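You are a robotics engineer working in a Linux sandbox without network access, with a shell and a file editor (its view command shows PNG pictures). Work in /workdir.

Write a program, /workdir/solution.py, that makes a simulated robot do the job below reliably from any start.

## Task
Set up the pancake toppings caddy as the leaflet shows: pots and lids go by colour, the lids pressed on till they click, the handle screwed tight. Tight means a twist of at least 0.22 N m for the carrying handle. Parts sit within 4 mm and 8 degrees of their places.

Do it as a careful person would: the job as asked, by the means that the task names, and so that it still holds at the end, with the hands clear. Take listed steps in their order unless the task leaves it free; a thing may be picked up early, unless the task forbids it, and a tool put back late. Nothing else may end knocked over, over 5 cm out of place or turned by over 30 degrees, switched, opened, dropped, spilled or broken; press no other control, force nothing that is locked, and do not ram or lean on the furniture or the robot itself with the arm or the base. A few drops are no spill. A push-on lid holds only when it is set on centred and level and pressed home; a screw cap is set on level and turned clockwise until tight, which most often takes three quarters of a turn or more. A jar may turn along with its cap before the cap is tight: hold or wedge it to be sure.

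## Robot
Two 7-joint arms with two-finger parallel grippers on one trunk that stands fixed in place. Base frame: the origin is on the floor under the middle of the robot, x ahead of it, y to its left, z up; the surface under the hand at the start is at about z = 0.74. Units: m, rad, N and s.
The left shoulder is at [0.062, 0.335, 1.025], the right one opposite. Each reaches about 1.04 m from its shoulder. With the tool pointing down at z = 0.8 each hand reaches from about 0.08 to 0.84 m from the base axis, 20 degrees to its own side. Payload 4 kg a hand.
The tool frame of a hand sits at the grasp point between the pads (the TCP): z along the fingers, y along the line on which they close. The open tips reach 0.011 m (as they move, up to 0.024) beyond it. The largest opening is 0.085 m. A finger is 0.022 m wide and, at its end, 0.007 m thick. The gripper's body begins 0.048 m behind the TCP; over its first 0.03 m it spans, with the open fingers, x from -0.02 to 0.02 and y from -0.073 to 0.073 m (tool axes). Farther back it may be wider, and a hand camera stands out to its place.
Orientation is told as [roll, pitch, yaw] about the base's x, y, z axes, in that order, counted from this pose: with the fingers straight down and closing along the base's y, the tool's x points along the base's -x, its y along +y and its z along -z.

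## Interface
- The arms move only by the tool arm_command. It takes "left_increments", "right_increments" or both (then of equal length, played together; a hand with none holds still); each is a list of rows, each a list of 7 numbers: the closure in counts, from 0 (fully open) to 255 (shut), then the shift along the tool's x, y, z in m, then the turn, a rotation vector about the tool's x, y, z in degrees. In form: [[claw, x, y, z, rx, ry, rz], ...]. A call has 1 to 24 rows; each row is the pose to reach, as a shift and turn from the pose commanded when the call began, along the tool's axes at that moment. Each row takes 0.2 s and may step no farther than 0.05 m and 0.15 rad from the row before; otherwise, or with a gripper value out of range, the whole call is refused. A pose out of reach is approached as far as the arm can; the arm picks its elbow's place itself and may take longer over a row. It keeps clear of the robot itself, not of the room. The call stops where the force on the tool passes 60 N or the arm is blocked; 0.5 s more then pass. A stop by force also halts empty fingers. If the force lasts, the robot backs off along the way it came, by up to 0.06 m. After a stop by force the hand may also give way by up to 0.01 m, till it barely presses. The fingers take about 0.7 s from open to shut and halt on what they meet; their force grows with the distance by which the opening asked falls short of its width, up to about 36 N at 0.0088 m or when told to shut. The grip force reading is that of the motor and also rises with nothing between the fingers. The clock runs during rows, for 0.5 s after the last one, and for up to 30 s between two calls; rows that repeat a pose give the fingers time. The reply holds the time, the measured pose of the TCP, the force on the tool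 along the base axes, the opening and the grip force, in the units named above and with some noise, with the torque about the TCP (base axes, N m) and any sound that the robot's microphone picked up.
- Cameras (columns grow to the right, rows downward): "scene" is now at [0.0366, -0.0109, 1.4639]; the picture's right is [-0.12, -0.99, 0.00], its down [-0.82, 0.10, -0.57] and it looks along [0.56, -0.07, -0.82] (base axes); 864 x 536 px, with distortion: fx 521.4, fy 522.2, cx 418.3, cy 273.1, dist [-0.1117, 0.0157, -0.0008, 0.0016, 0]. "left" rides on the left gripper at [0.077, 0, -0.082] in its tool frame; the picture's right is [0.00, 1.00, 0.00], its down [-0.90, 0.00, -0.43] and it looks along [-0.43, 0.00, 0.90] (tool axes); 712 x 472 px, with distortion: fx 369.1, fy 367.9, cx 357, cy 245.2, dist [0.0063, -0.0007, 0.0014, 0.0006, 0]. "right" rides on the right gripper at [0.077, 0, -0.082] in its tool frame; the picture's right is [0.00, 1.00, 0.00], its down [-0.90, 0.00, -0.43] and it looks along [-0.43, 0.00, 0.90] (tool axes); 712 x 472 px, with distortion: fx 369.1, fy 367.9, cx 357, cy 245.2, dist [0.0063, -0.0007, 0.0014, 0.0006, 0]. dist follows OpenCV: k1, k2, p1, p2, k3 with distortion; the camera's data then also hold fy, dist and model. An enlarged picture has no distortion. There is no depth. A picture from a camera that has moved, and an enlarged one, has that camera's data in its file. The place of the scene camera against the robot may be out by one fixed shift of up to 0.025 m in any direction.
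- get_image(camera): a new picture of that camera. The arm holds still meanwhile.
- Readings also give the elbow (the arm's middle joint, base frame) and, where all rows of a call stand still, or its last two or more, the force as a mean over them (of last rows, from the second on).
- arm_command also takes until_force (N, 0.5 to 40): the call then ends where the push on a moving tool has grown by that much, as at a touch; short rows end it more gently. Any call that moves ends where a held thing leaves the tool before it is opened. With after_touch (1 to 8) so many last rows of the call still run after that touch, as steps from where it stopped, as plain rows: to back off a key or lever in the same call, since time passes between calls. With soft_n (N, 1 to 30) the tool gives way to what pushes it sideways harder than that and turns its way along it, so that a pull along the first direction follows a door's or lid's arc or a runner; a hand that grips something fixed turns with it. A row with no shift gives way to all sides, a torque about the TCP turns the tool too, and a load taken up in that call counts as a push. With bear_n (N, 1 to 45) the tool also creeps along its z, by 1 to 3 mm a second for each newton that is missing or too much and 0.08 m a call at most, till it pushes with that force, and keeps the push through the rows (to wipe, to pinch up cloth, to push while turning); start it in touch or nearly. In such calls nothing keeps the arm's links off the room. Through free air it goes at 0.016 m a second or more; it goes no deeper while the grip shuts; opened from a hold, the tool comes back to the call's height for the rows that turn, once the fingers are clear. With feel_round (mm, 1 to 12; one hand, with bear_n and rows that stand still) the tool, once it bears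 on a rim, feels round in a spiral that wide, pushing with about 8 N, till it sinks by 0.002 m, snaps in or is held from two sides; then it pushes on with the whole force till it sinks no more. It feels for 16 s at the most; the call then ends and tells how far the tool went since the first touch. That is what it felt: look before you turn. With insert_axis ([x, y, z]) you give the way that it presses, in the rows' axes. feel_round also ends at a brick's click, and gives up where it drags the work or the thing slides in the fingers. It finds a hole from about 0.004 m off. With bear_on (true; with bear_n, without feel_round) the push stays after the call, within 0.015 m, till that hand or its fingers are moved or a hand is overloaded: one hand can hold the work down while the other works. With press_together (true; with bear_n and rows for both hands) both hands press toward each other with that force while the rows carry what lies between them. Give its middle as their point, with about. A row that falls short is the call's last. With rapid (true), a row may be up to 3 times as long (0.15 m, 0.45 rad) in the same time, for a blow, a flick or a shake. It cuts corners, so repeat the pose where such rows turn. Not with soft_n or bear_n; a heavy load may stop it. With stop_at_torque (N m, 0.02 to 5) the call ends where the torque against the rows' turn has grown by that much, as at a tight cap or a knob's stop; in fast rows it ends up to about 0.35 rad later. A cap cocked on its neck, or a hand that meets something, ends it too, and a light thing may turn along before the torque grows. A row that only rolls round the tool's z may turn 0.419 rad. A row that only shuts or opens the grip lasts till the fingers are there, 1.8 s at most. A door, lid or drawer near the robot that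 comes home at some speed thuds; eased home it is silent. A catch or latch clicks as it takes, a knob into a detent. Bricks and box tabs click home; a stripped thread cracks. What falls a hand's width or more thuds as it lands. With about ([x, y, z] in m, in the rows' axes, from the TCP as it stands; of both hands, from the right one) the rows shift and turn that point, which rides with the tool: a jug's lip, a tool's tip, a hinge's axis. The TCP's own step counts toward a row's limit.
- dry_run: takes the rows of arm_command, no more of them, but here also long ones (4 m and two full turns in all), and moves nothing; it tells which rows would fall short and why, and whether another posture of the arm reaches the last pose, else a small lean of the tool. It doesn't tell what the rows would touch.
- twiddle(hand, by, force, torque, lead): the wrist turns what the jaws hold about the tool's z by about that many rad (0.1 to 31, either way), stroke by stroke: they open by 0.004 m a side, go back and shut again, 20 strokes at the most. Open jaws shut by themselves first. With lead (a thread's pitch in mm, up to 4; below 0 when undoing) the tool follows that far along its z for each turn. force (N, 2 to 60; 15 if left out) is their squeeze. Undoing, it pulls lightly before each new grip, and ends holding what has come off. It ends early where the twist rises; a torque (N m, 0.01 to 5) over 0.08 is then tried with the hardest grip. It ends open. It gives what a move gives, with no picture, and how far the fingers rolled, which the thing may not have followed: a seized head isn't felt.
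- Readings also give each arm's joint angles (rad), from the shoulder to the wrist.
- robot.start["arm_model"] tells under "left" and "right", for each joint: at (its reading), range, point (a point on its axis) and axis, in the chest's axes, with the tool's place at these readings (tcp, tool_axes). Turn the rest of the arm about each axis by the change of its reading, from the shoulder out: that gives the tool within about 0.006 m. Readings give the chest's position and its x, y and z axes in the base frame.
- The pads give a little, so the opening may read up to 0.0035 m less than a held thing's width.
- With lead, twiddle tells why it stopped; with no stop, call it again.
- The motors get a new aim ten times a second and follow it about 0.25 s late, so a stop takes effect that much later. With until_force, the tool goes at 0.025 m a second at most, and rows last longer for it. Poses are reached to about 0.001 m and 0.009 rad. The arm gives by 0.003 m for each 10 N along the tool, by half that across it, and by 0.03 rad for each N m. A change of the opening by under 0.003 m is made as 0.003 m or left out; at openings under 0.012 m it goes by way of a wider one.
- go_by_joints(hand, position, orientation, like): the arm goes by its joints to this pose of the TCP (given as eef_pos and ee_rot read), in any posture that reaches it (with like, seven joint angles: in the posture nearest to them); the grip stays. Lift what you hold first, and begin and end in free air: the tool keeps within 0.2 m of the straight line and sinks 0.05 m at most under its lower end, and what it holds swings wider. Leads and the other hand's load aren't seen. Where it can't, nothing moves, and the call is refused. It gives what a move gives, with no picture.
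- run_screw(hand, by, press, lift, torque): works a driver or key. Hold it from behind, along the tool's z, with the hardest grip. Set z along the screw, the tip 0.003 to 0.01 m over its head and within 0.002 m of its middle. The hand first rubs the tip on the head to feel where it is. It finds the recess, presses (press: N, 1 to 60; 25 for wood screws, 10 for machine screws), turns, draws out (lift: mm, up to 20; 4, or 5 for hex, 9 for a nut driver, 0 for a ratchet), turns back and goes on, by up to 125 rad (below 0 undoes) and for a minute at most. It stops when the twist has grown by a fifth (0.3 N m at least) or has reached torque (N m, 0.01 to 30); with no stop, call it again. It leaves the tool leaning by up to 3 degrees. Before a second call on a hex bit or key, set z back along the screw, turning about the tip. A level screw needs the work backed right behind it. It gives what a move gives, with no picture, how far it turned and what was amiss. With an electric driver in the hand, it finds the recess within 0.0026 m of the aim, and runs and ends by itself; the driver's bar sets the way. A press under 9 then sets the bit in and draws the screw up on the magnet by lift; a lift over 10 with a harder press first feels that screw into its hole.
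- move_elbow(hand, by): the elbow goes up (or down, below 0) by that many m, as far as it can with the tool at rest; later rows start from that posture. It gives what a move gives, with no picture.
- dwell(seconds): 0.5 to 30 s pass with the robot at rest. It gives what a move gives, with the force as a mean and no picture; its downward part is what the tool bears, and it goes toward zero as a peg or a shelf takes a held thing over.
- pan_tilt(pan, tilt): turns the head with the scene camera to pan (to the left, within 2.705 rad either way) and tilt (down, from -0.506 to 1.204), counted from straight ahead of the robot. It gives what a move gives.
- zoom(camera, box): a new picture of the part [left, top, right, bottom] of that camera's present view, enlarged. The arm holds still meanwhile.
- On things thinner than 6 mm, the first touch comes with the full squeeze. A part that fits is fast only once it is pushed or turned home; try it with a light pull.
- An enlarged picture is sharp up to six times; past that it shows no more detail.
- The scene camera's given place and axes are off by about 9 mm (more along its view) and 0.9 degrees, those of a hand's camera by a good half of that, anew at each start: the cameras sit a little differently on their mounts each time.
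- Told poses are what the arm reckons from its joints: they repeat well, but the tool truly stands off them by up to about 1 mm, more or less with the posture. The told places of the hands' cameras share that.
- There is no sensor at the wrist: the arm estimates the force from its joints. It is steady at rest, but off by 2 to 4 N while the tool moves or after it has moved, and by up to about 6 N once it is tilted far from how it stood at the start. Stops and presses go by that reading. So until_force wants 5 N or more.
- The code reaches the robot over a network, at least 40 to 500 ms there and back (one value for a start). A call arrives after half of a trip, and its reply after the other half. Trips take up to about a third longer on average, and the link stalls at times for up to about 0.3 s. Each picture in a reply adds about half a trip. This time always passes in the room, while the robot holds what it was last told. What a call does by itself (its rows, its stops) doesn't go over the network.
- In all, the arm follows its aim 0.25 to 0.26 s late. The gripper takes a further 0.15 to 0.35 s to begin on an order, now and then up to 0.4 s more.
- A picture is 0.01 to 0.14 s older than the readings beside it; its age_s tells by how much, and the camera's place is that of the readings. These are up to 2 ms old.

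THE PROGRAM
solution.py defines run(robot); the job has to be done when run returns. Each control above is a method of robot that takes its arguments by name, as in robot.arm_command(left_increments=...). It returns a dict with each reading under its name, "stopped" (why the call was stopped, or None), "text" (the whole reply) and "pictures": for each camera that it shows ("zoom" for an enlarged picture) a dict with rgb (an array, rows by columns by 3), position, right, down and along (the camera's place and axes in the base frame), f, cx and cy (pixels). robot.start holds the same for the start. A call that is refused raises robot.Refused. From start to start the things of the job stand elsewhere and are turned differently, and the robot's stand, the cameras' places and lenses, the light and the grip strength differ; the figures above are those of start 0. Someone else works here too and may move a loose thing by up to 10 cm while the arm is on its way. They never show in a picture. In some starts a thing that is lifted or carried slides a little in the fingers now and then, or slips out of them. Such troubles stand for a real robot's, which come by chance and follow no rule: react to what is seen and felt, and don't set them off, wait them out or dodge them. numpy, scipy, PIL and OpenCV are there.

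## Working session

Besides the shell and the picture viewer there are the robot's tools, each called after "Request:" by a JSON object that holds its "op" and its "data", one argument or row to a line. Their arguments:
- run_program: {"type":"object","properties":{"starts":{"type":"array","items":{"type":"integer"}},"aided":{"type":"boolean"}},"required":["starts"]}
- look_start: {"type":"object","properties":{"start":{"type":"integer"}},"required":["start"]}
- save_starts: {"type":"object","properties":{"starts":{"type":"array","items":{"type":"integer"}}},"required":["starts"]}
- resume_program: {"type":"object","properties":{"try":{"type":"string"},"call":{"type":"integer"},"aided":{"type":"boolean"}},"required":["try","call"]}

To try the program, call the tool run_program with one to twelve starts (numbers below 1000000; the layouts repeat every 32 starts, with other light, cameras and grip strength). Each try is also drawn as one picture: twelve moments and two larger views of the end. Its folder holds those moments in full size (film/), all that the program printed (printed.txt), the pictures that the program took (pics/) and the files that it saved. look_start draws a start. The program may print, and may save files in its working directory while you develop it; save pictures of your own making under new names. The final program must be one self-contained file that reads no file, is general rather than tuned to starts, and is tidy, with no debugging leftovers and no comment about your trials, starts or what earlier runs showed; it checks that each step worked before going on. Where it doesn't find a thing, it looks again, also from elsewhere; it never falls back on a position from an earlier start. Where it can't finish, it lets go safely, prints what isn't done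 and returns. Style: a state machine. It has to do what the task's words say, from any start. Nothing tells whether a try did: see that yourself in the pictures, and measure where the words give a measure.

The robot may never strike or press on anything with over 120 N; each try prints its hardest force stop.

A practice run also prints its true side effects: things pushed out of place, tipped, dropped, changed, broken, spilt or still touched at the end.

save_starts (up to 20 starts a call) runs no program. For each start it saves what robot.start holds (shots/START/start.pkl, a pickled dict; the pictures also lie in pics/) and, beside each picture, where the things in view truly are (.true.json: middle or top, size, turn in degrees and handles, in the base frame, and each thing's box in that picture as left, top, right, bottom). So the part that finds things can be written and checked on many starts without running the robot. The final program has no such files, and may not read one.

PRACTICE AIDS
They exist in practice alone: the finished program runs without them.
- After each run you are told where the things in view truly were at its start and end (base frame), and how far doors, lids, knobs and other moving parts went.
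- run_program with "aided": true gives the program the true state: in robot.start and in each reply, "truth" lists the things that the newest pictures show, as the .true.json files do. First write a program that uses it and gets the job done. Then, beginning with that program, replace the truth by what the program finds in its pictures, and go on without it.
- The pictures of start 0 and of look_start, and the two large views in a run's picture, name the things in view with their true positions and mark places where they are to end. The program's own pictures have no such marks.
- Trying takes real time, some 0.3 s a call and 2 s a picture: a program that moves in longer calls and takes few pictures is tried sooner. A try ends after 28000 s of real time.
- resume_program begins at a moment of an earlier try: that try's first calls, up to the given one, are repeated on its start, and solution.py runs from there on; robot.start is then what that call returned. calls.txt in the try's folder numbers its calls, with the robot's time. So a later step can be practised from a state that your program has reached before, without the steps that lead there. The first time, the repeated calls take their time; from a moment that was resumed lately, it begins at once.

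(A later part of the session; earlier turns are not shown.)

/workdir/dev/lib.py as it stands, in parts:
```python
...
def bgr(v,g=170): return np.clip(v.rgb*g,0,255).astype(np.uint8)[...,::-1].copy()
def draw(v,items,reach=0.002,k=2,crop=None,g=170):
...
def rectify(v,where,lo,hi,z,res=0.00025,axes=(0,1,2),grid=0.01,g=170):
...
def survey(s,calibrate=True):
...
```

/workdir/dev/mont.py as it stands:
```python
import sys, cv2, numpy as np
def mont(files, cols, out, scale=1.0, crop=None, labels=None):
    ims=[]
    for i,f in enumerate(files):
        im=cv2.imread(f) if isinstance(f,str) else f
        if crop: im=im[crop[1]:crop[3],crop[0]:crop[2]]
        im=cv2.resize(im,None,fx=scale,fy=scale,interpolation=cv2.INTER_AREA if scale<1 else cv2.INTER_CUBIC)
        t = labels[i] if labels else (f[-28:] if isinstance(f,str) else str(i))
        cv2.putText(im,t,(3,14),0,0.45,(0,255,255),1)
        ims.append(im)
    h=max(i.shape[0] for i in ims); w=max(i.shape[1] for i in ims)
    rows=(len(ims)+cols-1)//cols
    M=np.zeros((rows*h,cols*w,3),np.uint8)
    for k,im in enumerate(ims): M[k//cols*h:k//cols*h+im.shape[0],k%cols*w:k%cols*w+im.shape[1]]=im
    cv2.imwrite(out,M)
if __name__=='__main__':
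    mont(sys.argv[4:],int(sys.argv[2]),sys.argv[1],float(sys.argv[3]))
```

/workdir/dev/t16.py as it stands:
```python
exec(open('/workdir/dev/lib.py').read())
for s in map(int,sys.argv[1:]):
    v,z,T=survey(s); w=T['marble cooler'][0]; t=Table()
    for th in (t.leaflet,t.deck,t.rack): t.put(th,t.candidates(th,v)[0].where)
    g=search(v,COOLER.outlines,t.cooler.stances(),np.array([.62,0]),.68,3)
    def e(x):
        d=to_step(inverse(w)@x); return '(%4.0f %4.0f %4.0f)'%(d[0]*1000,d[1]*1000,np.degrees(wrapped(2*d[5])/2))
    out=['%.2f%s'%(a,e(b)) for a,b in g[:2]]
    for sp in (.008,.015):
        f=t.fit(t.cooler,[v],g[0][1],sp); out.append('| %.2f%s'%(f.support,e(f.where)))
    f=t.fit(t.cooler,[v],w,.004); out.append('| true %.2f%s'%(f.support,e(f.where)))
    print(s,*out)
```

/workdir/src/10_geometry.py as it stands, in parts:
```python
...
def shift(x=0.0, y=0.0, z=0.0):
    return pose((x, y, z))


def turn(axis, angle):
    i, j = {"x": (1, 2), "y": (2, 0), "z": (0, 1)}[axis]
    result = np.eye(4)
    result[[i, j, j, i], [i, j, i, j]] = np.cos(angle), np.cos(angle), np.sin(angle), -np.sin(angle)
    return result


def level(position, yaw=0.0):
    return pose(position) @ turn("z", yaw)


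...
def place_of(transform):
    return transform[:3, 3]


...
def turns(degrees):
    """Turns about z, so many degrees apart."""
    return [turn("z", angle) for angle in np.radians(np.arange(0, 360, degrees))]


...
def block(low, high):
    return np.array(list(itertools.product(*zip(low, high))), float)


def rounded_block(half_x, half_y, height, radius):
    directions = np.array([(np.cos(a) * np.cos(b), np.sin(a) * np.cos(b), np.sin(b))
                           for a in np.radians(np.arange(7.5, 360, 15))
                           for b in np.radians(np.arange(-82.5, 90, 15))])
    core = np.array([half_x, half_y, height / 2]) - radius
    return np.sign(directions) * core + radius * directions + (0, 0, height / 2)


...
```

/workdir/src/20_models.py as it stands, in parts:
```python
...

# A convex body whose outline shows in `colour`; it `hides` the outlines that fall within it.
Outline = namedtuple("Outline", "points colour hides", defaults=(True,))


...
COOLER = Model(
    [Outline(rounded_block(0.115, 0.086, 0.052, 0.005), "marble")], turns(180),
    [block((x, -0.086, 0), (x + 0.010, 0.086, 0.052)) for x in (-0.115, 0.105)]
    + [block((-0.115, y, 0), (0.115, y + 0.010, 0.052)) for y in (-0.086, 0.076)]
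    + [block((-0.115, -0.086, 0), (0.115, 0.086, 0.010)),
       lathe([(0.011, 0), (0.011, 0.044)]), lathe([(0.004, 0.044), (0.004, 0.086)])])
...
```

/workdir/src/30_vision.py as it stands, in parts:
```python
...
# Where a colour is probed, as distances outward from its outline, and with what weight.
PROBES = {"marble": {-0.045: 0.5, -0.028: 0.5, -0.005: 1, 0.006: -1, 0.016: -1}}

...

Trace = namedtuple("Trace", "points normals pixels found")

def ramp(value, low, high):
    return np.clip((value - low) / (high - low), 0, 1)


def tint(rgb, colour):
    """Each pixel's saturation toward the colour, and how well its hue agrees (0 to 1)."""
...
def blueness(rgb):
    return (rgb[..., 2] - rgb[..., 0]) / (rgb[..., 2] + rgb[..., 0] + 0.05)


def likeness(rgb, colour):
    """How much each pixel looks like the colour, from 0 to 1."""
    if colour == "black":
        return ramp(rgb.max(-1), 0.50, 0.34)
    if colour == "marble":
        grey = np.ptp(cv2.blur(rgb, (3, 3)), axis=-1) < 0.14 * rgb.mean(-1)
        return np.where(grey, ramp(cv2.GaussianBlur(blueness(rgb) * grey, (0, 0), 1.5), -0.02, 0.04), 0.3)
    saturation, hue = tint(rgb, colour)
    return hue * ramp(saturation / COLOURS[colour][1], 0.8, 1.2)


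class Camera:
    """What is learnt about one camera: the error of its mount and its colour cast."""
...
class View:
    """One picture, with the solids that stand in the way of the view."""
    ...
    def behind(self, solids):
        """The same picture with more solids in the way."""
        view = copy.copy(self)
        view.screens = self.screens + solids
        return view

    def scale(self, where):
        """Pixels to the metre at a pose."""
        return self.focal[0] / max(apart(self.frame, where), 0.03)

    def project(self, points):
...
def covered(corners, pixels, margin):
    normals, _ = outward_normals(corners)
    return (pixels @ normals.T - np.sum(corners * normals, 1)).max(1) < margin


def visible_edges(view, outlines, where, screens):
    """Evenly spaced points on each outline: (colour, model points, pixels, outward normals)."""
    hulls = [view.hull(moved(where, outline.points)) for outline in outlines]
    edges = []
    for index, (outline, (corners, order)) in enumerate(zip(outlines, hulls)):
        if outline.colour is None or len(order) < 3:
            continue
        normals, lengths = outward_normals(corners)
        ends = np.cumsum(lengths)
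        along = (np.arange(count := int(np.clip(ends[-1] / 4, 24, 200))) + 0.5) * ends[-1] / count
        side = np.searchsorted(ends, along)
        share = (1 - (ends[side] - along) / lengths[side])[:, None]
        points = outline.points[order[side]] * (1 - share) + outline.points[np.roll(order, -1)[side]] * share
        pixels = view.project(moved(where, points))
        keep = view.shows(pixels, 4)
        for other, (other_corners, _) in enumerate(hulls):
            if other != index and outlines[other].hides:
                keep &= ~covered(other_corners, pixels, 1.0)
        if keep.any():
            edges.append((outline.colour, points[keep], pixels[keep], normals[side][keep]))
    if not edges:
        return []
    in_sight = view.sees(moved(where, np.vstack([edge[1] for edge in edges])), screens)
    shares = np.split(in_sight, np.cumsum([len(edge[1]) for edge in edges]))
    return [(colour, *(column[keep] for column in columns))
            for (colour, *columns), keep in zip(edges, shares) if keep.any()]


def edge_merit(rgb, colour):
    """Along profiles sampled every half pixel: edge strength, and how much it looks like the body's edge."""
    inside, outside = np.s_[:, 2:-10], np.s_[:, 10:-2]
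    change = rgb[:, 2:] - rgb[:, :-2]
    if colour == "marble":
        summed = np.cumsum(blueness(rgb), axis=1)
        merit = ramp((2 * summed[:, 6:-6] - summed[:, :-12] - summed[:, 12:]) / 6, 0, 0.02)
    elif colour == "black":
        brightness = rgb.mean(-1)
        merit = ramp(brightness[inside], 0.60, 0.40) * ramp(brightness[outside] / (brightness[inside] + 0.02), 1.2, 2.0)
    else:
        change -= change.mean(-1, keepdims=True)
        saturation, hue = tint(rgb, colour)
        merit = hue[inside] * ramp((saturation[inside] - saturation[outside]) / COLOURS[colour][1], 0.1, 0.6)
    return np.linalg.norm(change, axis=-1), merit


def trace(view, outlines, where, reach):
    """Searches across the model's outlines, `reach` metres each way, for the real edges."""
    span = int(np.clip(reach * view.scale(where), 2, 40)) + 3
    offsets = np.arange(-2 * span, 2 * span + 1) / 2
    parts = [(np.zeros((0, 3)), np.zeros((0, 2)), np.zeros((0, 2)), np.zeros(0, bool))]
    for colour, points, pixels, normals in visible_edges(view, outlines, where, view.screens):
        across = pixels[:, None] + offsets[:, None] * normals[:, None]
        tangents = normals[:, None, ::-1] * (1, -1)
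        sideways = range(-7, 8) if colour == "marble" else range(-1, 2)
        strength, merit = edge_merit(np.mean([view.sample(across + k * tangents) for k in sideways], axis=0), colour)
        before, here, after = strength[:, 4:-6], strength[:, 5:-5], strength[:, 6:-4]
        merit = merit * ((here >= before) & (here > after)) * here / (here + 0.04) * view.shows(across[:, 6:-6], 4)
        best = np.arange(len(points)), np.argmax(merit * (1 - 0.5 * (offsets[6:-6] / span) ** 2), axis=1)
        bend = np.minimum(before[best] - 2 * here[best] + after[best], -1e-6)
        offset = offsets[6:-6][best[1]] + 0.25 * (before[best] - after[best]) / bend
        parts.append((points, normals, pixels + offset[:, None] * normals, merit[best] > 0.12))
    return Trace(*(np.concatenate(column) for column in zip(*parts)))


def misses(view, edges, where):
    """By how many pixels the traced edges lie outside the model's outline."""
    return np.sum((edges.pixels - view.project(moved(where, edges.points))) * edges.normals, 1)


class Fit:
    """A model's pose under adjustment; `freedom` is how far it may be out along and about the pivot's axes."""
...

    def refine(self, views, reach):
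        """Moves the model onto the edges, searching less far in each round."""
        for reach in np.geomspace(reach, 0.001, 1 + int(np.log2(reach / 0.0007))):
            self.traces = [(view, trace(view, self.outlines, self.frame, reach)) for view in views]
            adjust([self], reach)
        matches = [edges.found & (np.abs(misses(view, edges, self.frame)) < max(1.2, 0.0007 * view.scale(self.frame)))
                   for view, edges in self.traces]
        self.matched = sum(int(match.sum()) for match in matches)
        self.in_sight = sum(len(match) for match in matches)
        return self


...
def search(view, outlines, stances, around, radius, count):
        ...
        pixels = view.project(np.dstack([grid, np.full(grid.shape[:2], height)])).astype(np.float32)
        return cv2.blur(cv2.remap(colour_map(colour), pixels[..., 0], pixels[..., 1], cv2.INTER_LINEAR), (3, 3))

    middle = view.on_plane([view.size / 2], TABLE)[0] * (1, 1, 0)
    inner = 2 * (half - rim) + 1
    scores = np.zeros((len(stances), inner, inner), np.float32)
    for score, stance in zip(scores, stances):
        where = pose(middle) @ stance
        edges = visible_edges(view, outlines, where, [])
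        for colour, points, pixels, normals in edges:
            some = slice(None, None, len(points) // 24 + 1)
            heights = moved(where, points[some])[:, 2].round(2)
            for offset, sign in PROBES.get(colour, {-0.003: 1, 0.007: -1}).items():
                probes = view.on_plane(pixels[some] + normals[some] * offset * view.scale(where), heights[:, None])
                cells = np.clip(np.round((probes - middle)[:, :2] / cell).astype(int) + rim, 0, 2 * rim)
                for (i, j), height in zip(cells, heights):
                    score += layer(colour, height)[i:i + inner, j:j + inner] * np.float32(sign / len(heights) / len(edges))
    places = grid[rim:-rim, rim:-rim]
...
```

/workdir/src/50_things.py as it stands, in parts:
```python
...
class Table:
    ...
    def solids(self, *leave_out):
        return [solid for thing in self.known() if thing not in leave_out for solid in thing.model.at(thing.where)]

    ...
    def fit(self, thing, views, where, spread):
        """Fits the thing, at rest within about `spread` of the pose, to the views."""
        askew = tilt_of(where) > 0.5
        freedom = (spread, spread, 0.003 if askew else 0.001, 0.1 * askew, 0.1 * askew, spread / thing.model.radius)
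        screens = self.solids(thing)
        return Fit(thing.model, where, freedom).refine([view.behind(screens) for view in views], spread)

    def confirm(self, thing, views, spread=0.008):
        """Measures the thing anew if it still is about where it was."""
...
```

```bash
cd /workdir && cat > dev/t17.py <<'EOF'
exec(open('/workdir/dev/lib.py').read())
ims=[]
D=pickle.load(open('runs/009_start6/data.pkl','rb'))
S=pickle.load(open('shots/6/start.pkl','rb'))
for i in (12,23,16,27):
    d=D[i]; cam=Camera(S['pictures'][d['hand']]); v=View(d['pic'],cam); ims.append(bgr(v))
mont(ims,2,'/tmp/a.png',1.1)
EOF
python3 dev/t17.py
```

```text
(no output)
```

View /tmp/a.png

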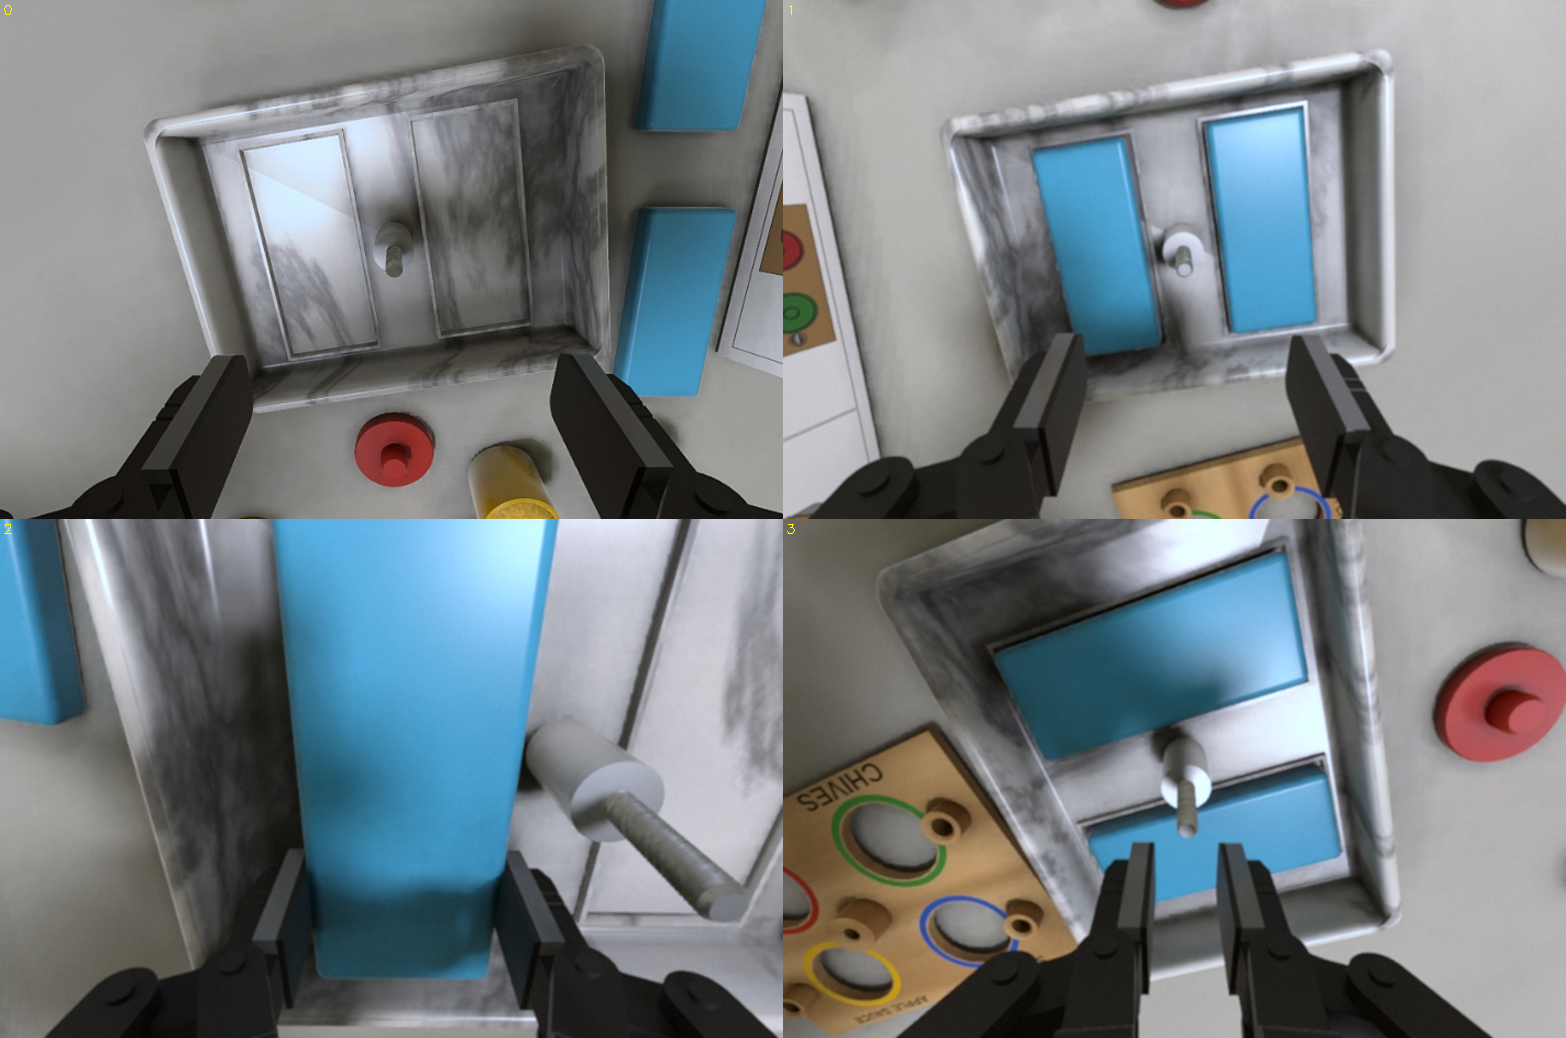

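```bash
cd /workdir && cat > dev/t17.py <<'EOF'
exec(open('/workdir/dev/lib.py').read())
D=pickle.load(open('runs/009_start6/data.pkl','rb'))
S=pickle.load(open('shots/6/start.pkl','rb'))
v,z,T=survey(6); w=T['marble cooler'][0]
print(D[12].keys(), w)
ims=[]
for i in (12,23):
    d=D[i]; cam=Camera(S['pictures'][d['hand']]); cam.mount_error=d['mount']; v=View(d['pic'],cam)
    for zz in (0.010,0.017):
        ims.append(rectify(v,w,(-.12,-.09),(.12,.09),zz,res=0.0003,g=210))
mont(ims,2,'/tmp/a.png',1)
EOF
python3 dev/t17.py
```

```text
dict_keys(['tag', 'pic', 'tool', 'gap', 'hand', 'mount']) [[ 0.9877 -0.1564  0.      0.552 ]
 [ 0.1564  0.9877  0.     -0.034 ]
 [ 0.      0.      1.      0.74  ]
 [ 0.      0.      0.      1.    ]]
```

View /tmp/a.png

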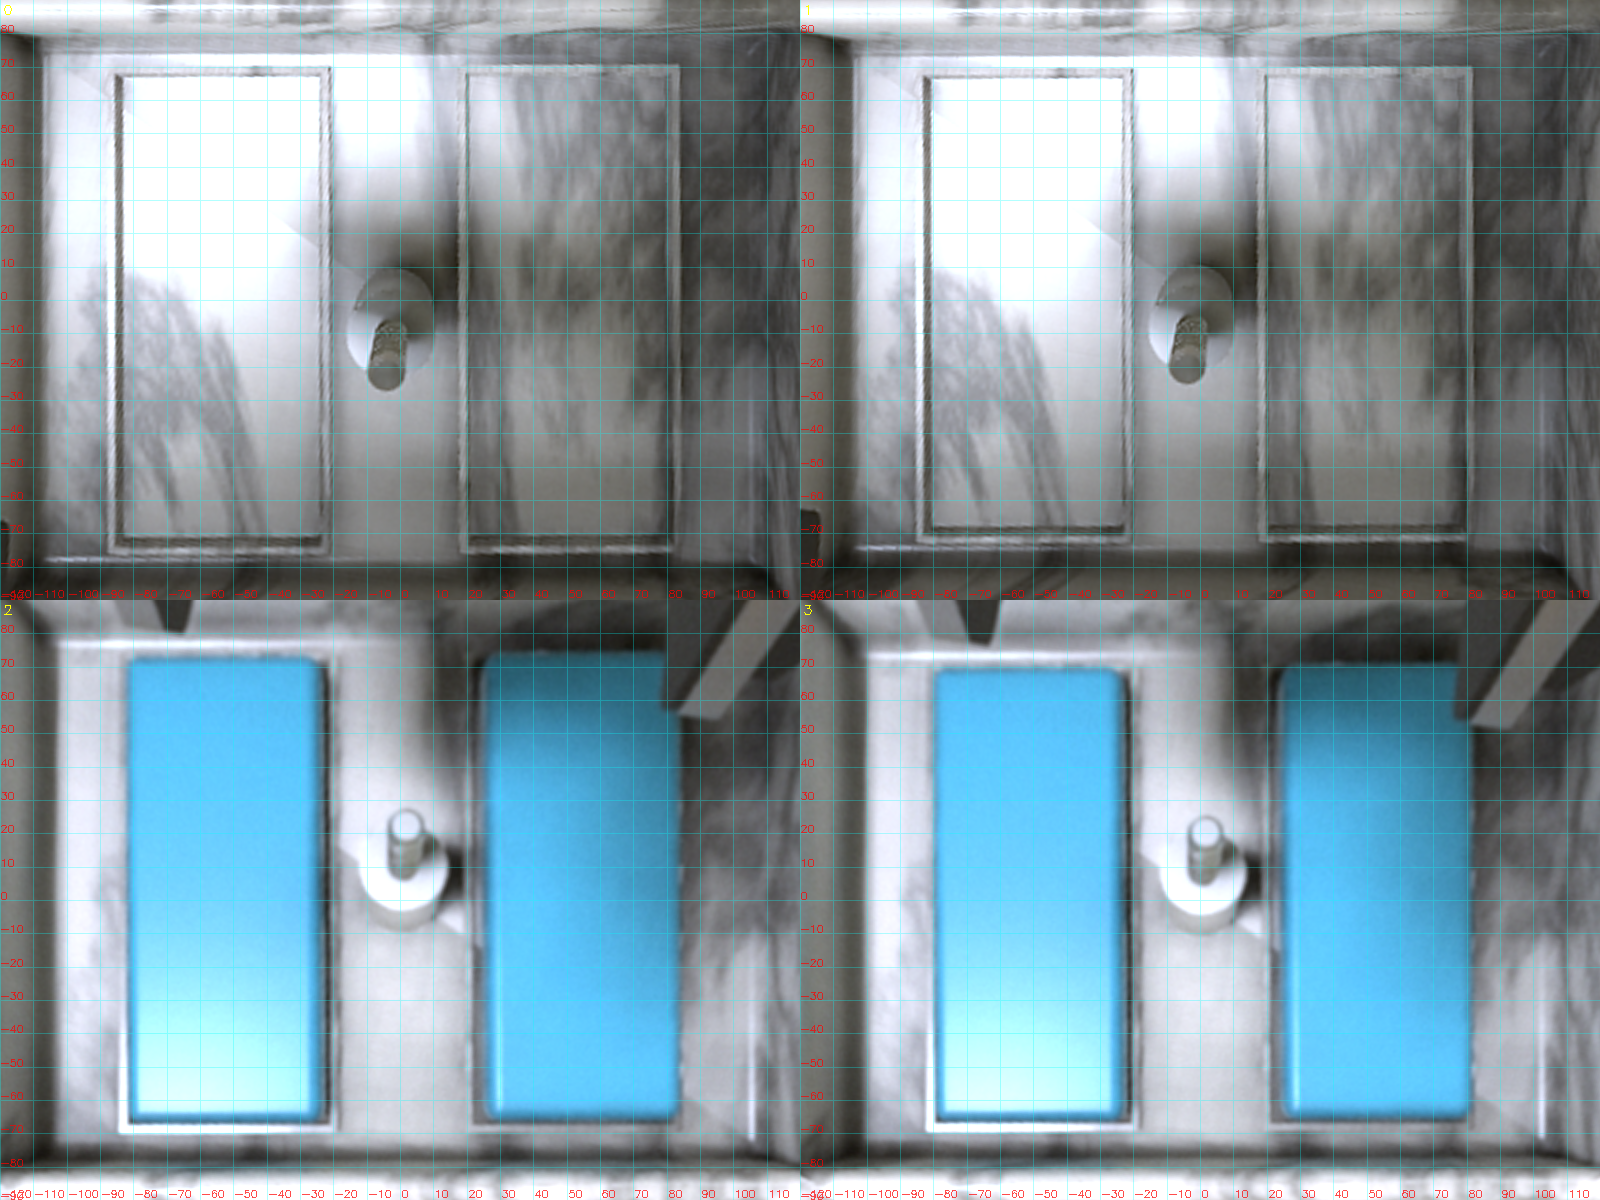

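```bash
cd /workdir && python3 - <<'EOF'
p='src/20_models.py'; s=open(p).read()
s=s.replace('''# A convex body whose outline shows in `colour`; it `hides` the outlines that fall within it.
''','''# A convex body whose outline shows in `colour`; it `hides` the outlines that fall within it.
# A "line" is an edge of any colour that is seen through the model's "opening".
''')
s=s.replace('''    [Outline(rounded_block(0.115, 0.086, 0.052, 0.005), "marble")], turns(180),
''','''    [Outline(rounded_block(0.115, 0.086, 0.052, 0.005), "marble", False),
     Outline(panel(0.105, 0.076, 0.050), "opening", False), Outline(panel(0.105, 0.076, 0.014), "line", False)]
    + [Outline(panel(0.030, 0.068, 0.018) + (x, 0, 0), "line", False) for x in (0.05, -0.05)], turns(180),
''')
open(p,'w').write(s)
p='src/10_geometry.py'; s=open(p).read()
s=s.replace('''def rounded_block(''','''def panel(half_x, half_y, z):
    return block((-half_x, -half_y, z), (half_x, half_y, z))[::2]


def rounded_block(''')
open(p,'w').write(s)
p='src/30_vision.py'; s=open(p).read()
s=s.replace('''        if outline.colour is None or len(order) < 3:''','''        if outline.colour in (None, "opening") or len(order) < 3:''')
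s=s.replace('''                keep &= ~covered(other_corners, pixels, 1.0)
''','''                keep &= ~covered(other_corners, pixels, 1.0)
            if outline.colour == "line" and outlines[other].colour == "opening":
                keep &= covered(other_corners, pixels, -2.0)
''')
s=s.replace('''    elif colour == "black":
        brightness = rgb.mean(-1)
        merit = ramp(brightness[inside]''','''    elif colour == "line":
        merit = ramp(np.linalg.norm(change, axis=-1)[:, 5:-5], 0.01, 0.06)
    elif colour == "black":
        brightness = rgb.mean(-1)
        merit = ramp(brightness[inside]''')
s=s.replace('''Trace = namedtuple("Trace", "points normals pixels found")''','''Trace = namedtuple("Trace", "points normals pixels found merits")''')
s=s.replace('''np.zeros((0, 2)), np.zeros(0, bool))]''','''np.zeros((0, 2)), np.zeros(0, bool), np.zeros((0, 4 * span - 11)))]''')
s=s.replace('''range(-7, 8) if colour == "marble" else''','''range(-7, 8) if colour in ("marble", "line") else''')
s=s.replace('''merit[best] > 0.12))''','''merit[best] > 0.12, merit))''')
s=s.replace('''    def refine(self, views, reach):
        """Moves the model onto the edges, searching less far in each round."""
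''','''    def vote(self, views, reach):
        """Tries all shifts and turns on the table within reach, and takes the one that meets the most edges."""
        steps = np.linspace(-reach, reach, 25)
        swing = min(reach / np.linalg.norm(self.outlines[0].points, axis=1).max(), self.freedom[5], 0.3)
        trials = np.array(list(itertools.product(steps, steps, np.linspace(-swing, swing, 1 + 10 * (swing > 0.01)))))
        votes = -0.01 * np.linalg.norm(trials, axis=1)
        for view in views:
            edges = trace(view, self.outlines, self.frame, 1.5 * reach)
            if edges.found.any():
                rates = [(misses(view, edges, self.frame) - misses(view, edges, self.frame @ nudge)) * 2000
                         for nudge in (shift(x=0.001), shift(y=0.001), turn("z", 0.001))]
                blur = max(1.5, (steps[1] - steps[0]) * view.scale(self.frame))
                merits = cv2.GaussianBlur(np.pad(edges.merits, ((0, 0), (8, 8))), (31, 1), blur)
                columns = np.clip(trials @ rates + merits.shape[1] / 2, 0, merits.shape[1] - 1).astype(int)
                votes += merits[np.arange(len(merits)), columns].sum(1)
        x, y, yaw = trials[votes.argmax()]
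        self.frame = self.frame @ level((x, y, 0), yaw)
        return self

    def refine(self, views, reach):
        """Moves the model onto the edges, searching less far in each round."""
''')
s=s.replace('''        edges = visible_edges(view, outlines, where, [])
''','''        edges = [edge for edge in visible_edges(view, outlines, where, []) if edge[0] != "line"]
''')
open(p,'w').write(s)
p='src/50_things.py'; s=open(p).read()
s=s.replace('''        screens = self.solids(thing)
        return Fit(thing.model, where, freedom).refine([view.behind(screens) for view in views], spread)
''','''        screens = self.solids(thing)
        views = [view.behind(screens) for view in views]
        return Fit(thing.model, where, freedom).vote(views, spread).refine(views, max(spread / 6, 0.002))
''')
open(p,'w').write(s)
EOF
sed -i 's/for sp in (.008,.015)/for sp in (.03,.04)/' dev/t16.py
python3 dev/t16.py 0 1 2 3 4 5 6 7 & python3 dev/t16.py 8 9 10 11 12 13 14 15 > /tmp/b.txt; wait; cat /tmp/b.txt
```

```text
0 0.57(  19   -2    0) 0.51(  22   25    0) | 0.69(  -1    1   -0) | 0.69(  -1    1   -0) | true 0.69(  -1    1   -0)
1 0.60(  -1  -17    1) 0.48(  29  -19    1) | 0.64(  -1    1    0) | 0.62(  -2    1    0) | true 0.61(  -2    1    0)
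2 0.55( -21  -22    2) 0.49( -15    4    2) | 0.70(   0   -1    0) | 0.70(   0   -1    0) | true 0.71(   0   -1    0)
3 0.81(   4   21    2) 0.67( -23   19    2) | 0.70(  -2   33    1) | 0.71(  -2   33    1) | true 0.61(  -0   -2    1)
4 0.69(  -6  -19    1) 0.64(  22  -19    1) | 0.67(  -1    1    1) | 0.71(  -1    1    1) | true 0.70(  -1    0    0)
5 0.51(  19   21   -4) 0.42(  17   -9    6) | 0.75(  -1    1   -0) | 0.76(  -1    1   -0) | true 0.76(  -1    1   -0)
6 0.57(  20   -2    1) 0.57(  21   25    1) | 0.65(  -1    1    0) | 0.65(  -1    1    0) | true 0.64(  -1    1    0)
7 0.53(  10   -8    4) 0.41( -27  -10    4) | 0.75(  -1   -0    0) | 0.75(  -2   -0    0) | true 0.76(  -1   -0    0)
8 0.48( -24    5   -4) 0.43( -17  -29    6) | 0.65(  -0   -0   -0) | 0.65(  -0   -0   -0) | true 0.65(   0   -0   -0)
9 0.59(   5   22   -4) 0.49( -22   16   -4) | 0.51(   1   42   -1) | 0.51(   1   42   -1) | true 0.51(   1   -2    0)
10 0.56( -18    7   -5) 0.48(-303 -135  -75) | 0.66(   2    1    1) | 0.68(   2    1    1) | true 0.66(   2    1    1)
11 0.58(-352   50   82) 0.52( -19    5    2) | 0.68(-395   38   73) | 0.84(-382   79   73) | true 0.82(   2   -1    0)
12 0.63(   7   -6    0) 0.56( -28   -7    0) | 0.75(  -1   -0   -0) | 0.75(  -1   -0   -0) | true 0.73(  -1    0    0)
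13 0.59( -19  -11   -2) 0.43(  12   32   88) | 0.59(   1    2    0) | 0.59(   1    2    0) | true 0.59(   1    1    0)
14 0.71(  23  -20    0) 0.63(  -4  -17    0) | 0.67(  -0    2    0) | 0.65(  -0    2    0) | true 0.64(  -0    2    0)
15 0.64(  -1  -10    0) 0.59(  26  -22    0) | 0.61(  -0    2    0) | 0.59(  -0   -2    0) | true 0.61(  -0    2    0)
```

```bash
cd /workdir && cat > dev/t15.py <<'EOF'
exec(open('/workdir/dev/lib.py').read())
ims=[]
for s in map(int,sys.argv[1:]):
    v,z,T=survey(s); w=T['marble cooler'][0]
    c=v.project(place_of(w)).astype(int)
    sl=np.s_[max(c[1]-110,0):c[1]+90,c[0]-100:c[0]+100]
    a=cv2.resize(bgr(v)[sl],(500,500),interpolation=cv2.INTER_CUBIC)
    b=cv2.resize(draw(v,[(COOLER.outlines,w)],0.003,k=3)[3*max(c[1]-110,0):3*c[1]+270,3*c[0]-300:3*c[0]+300],(500,500))
    ims.append(np.vstack([a,b]))
cv2.imwrite('/tmp/a.png',np.hstack(ims))
EOF
python3 dev/t15.py 3 9 15
```

```text
(no output)
```

View /tmp/a.png

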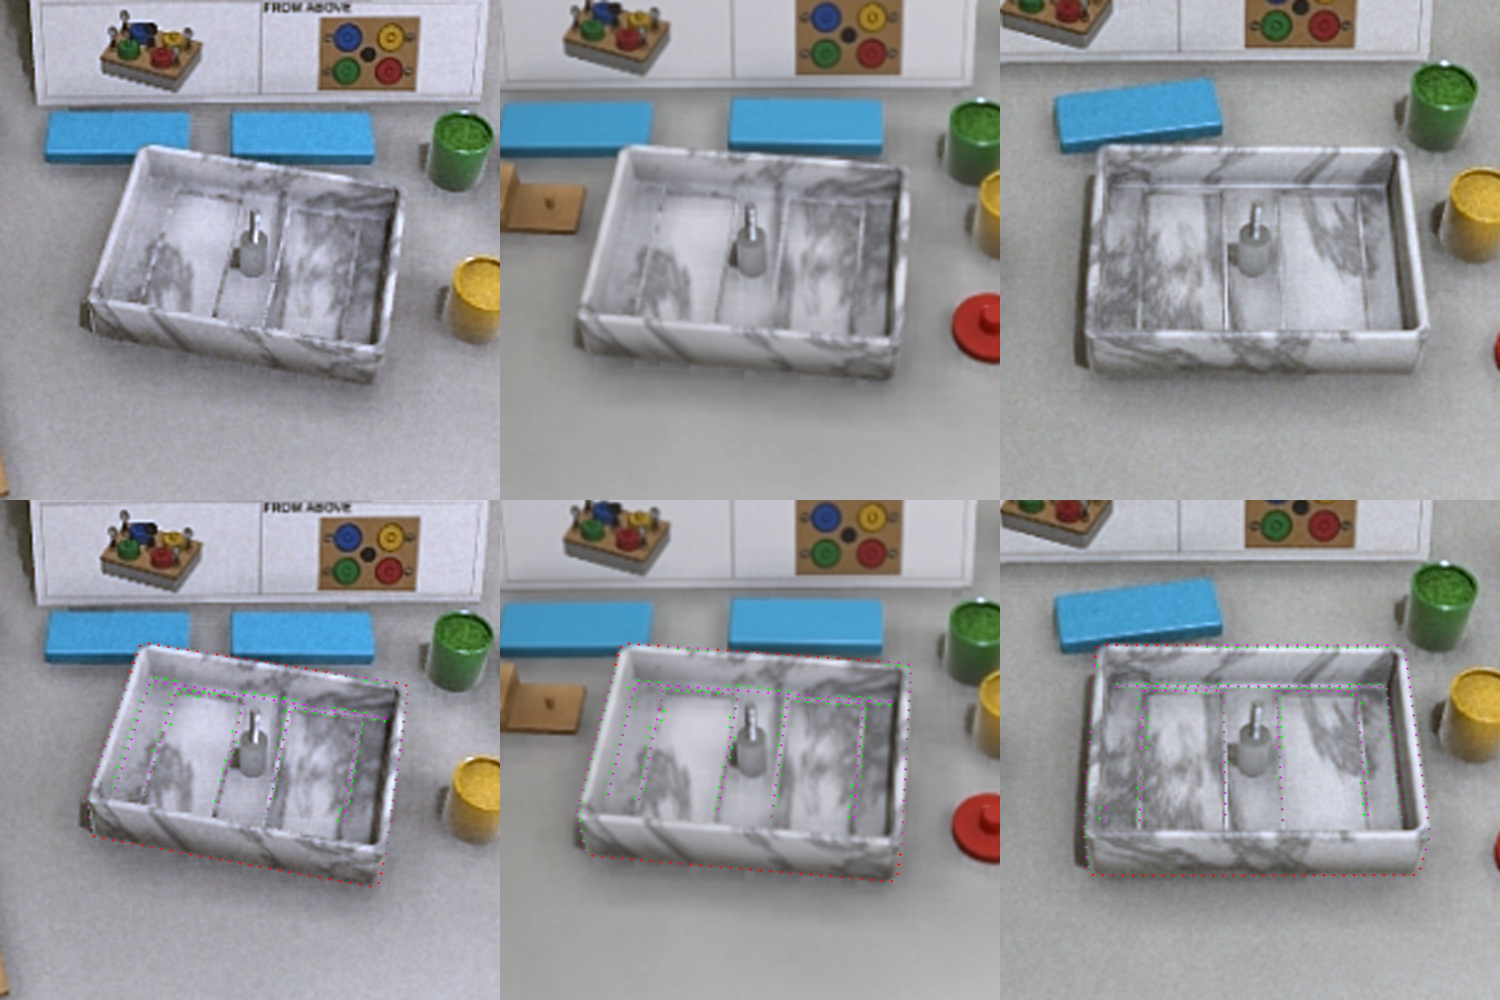

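```bash
cd /workdir && python3 - <<'EOF'
p='src/30_vision.py'; s=open(p).read()
old=s[s.index('    if colour == "marble":\n        grey'):s.index('    saturation, hue = tint(rgb, colour)\n    return hue')]
s=s.replace(old,'''    if colour == "marble":
        smooth = cv2.GaussianBlur(rgb, (0, 0), 1.2)
        grey = np.ptp(smooth, axis=-1) < 0.16 * smooth.mean(-1)
        veins = cv2.blur(np.hypot(*np.gradient(np.log(smooth.mean(-1) + 0.05))), (3, 3))
        return grey * np.maximum(ramp(veins / np.median(veins), 1.5, 4), ramp(blueness(smooth), 0.01, 0.04))
''')
s=s.replace('''{"marble": {-0.045: 0.5, -0.028: 0.5, -0.005: 1, 0.006: -1, 0.016: -1}}''','''{"marble": {-0.040: 0.3, -0.015: 0.3, -0.002: 0.4, 0.009: -0.6, 0.018: -0.4}}''')
open(p,'w').write(s)
EOF
cat > dev/t15.py <<'EOF'
exec(open('/workdir/dev/lib.py').read())
ims=[]
for s in map(int,sys.argv[1:]):
    v,z,T=survey(s); ims.append(cv2.cvtColor((likeness(v.rgb,'marble')*255).astype(np.uint8),cv2.COLOR_GRAY2BGR))
mont(ims,2,'/tmp/a.png',0.8)
EOF
python3 dev/t15.py 3 9 10 11; sed -i 's/for sp in (.03,.04)/for sp in (.012,.02)/' dev/t16.py
python3 dev/t16.py 0 1 2 3 4 5 6 7 & python3 dev/t16.py 8 9 10 11 12 13 14 15 > /tmp/b.txt; wait; cat /tmp/b.txt
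```

```text
0 0.64(  -5   -2    0) 0.41( 331  364  -90) | 0.69(  -1    1   -0) | 0.69(  -1    1   -0) | true 0.69(  -1    1   -0)
1 0.58(  -3    4    1) 0.49(  28   26  -89) | 0.62(  -2    1    0) | 0.60(  -2    1    0) | true 0.61(  -2    1    0)
2 0.43(-377   37   72) 0.42(-393  -12   82) | 0.00(-377   37   72) | 0.30(-403   45   73) | true 0.71(   0   -1    0)
3 0.48( -14  -10   12) 0.40(  -3  -35   -8) | 0.49( -10    3   11) | 0.59(  -1   11    2) | true 0.61(  -0   -2    1)
4 0.60(  -2    4    1) 0.45(  -4   34   -9) | 0.63(  -1    1    1) | 0.67(  -2    0    0) | true 0.70(  -1    0    0)
5 0.47( -15    2    6) 0.45(  29  -10   86) | 0.76(  -1    1    0) | 0.76(  -1    1   -0) | true 0.76(  -1    1   -0)
6 0.50( -23   -1    1) 0.43( 386  374   81) | 0.62( -16    1    0) | 0.64(  -1    1    0) | true 0.64(  -1    1    0)
7 0.47( 110 -735   64) 0.45( -11   -5   -6) | 0.18( 117 -747   61) | 0.17( 125 -756   67) | true 0.76(  -1   -0    0)
8 0.43(  -7  -12    6) 0.40(  38  -15    6) | 0.69(  -0   -0    0) | 0.67(  -0   -0   -0) | true 0.65(   0   -0   -0)
9 0.46(  33  -15   86) 0.45( -39  -19  -84) | 0.35(  29  -15   90) | 0.36(  14  -26   89) | true 0.51(   1   -2    0)
10 0.46(  34    3    5) 0.43(  -8   -1    5) | 0.48(  41    1    1) | 0.56(  18    1    1) | true 0.66(   2    1    1)
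11 0.49(  13  -12    2) 0.42(-355   70   82) | 0.80(   2   -1    0) | 0.82(   2   -1    0) | true 0.82(   2   -1    0)
12 0.52(  -6    1    0) 0.45( -46   10  -90) | 0.74(  -1    0    0) | 0.74(  -1    0    0) | true 0.73(  -1    0    0)
13 0.55(  17    6   -2) 0.39( -26  -13  -82) | 0.44(   4    2    0) | 0.57(   1    2   -0) | true 0.59(   1    1    0)
14 0.47(  11    7    0) 0.43( -25   -2  -10) | 0.66(   0    2    0) | 0.65(   0    2    0) | true 0.64(  -0    2    0)
15 0.55(   8    5    0) 0.43( -49   11   80) | 0.59(  -0    2    0) | 0.60(  -0    2    0) | true 0.61(  -0    2    0)
```

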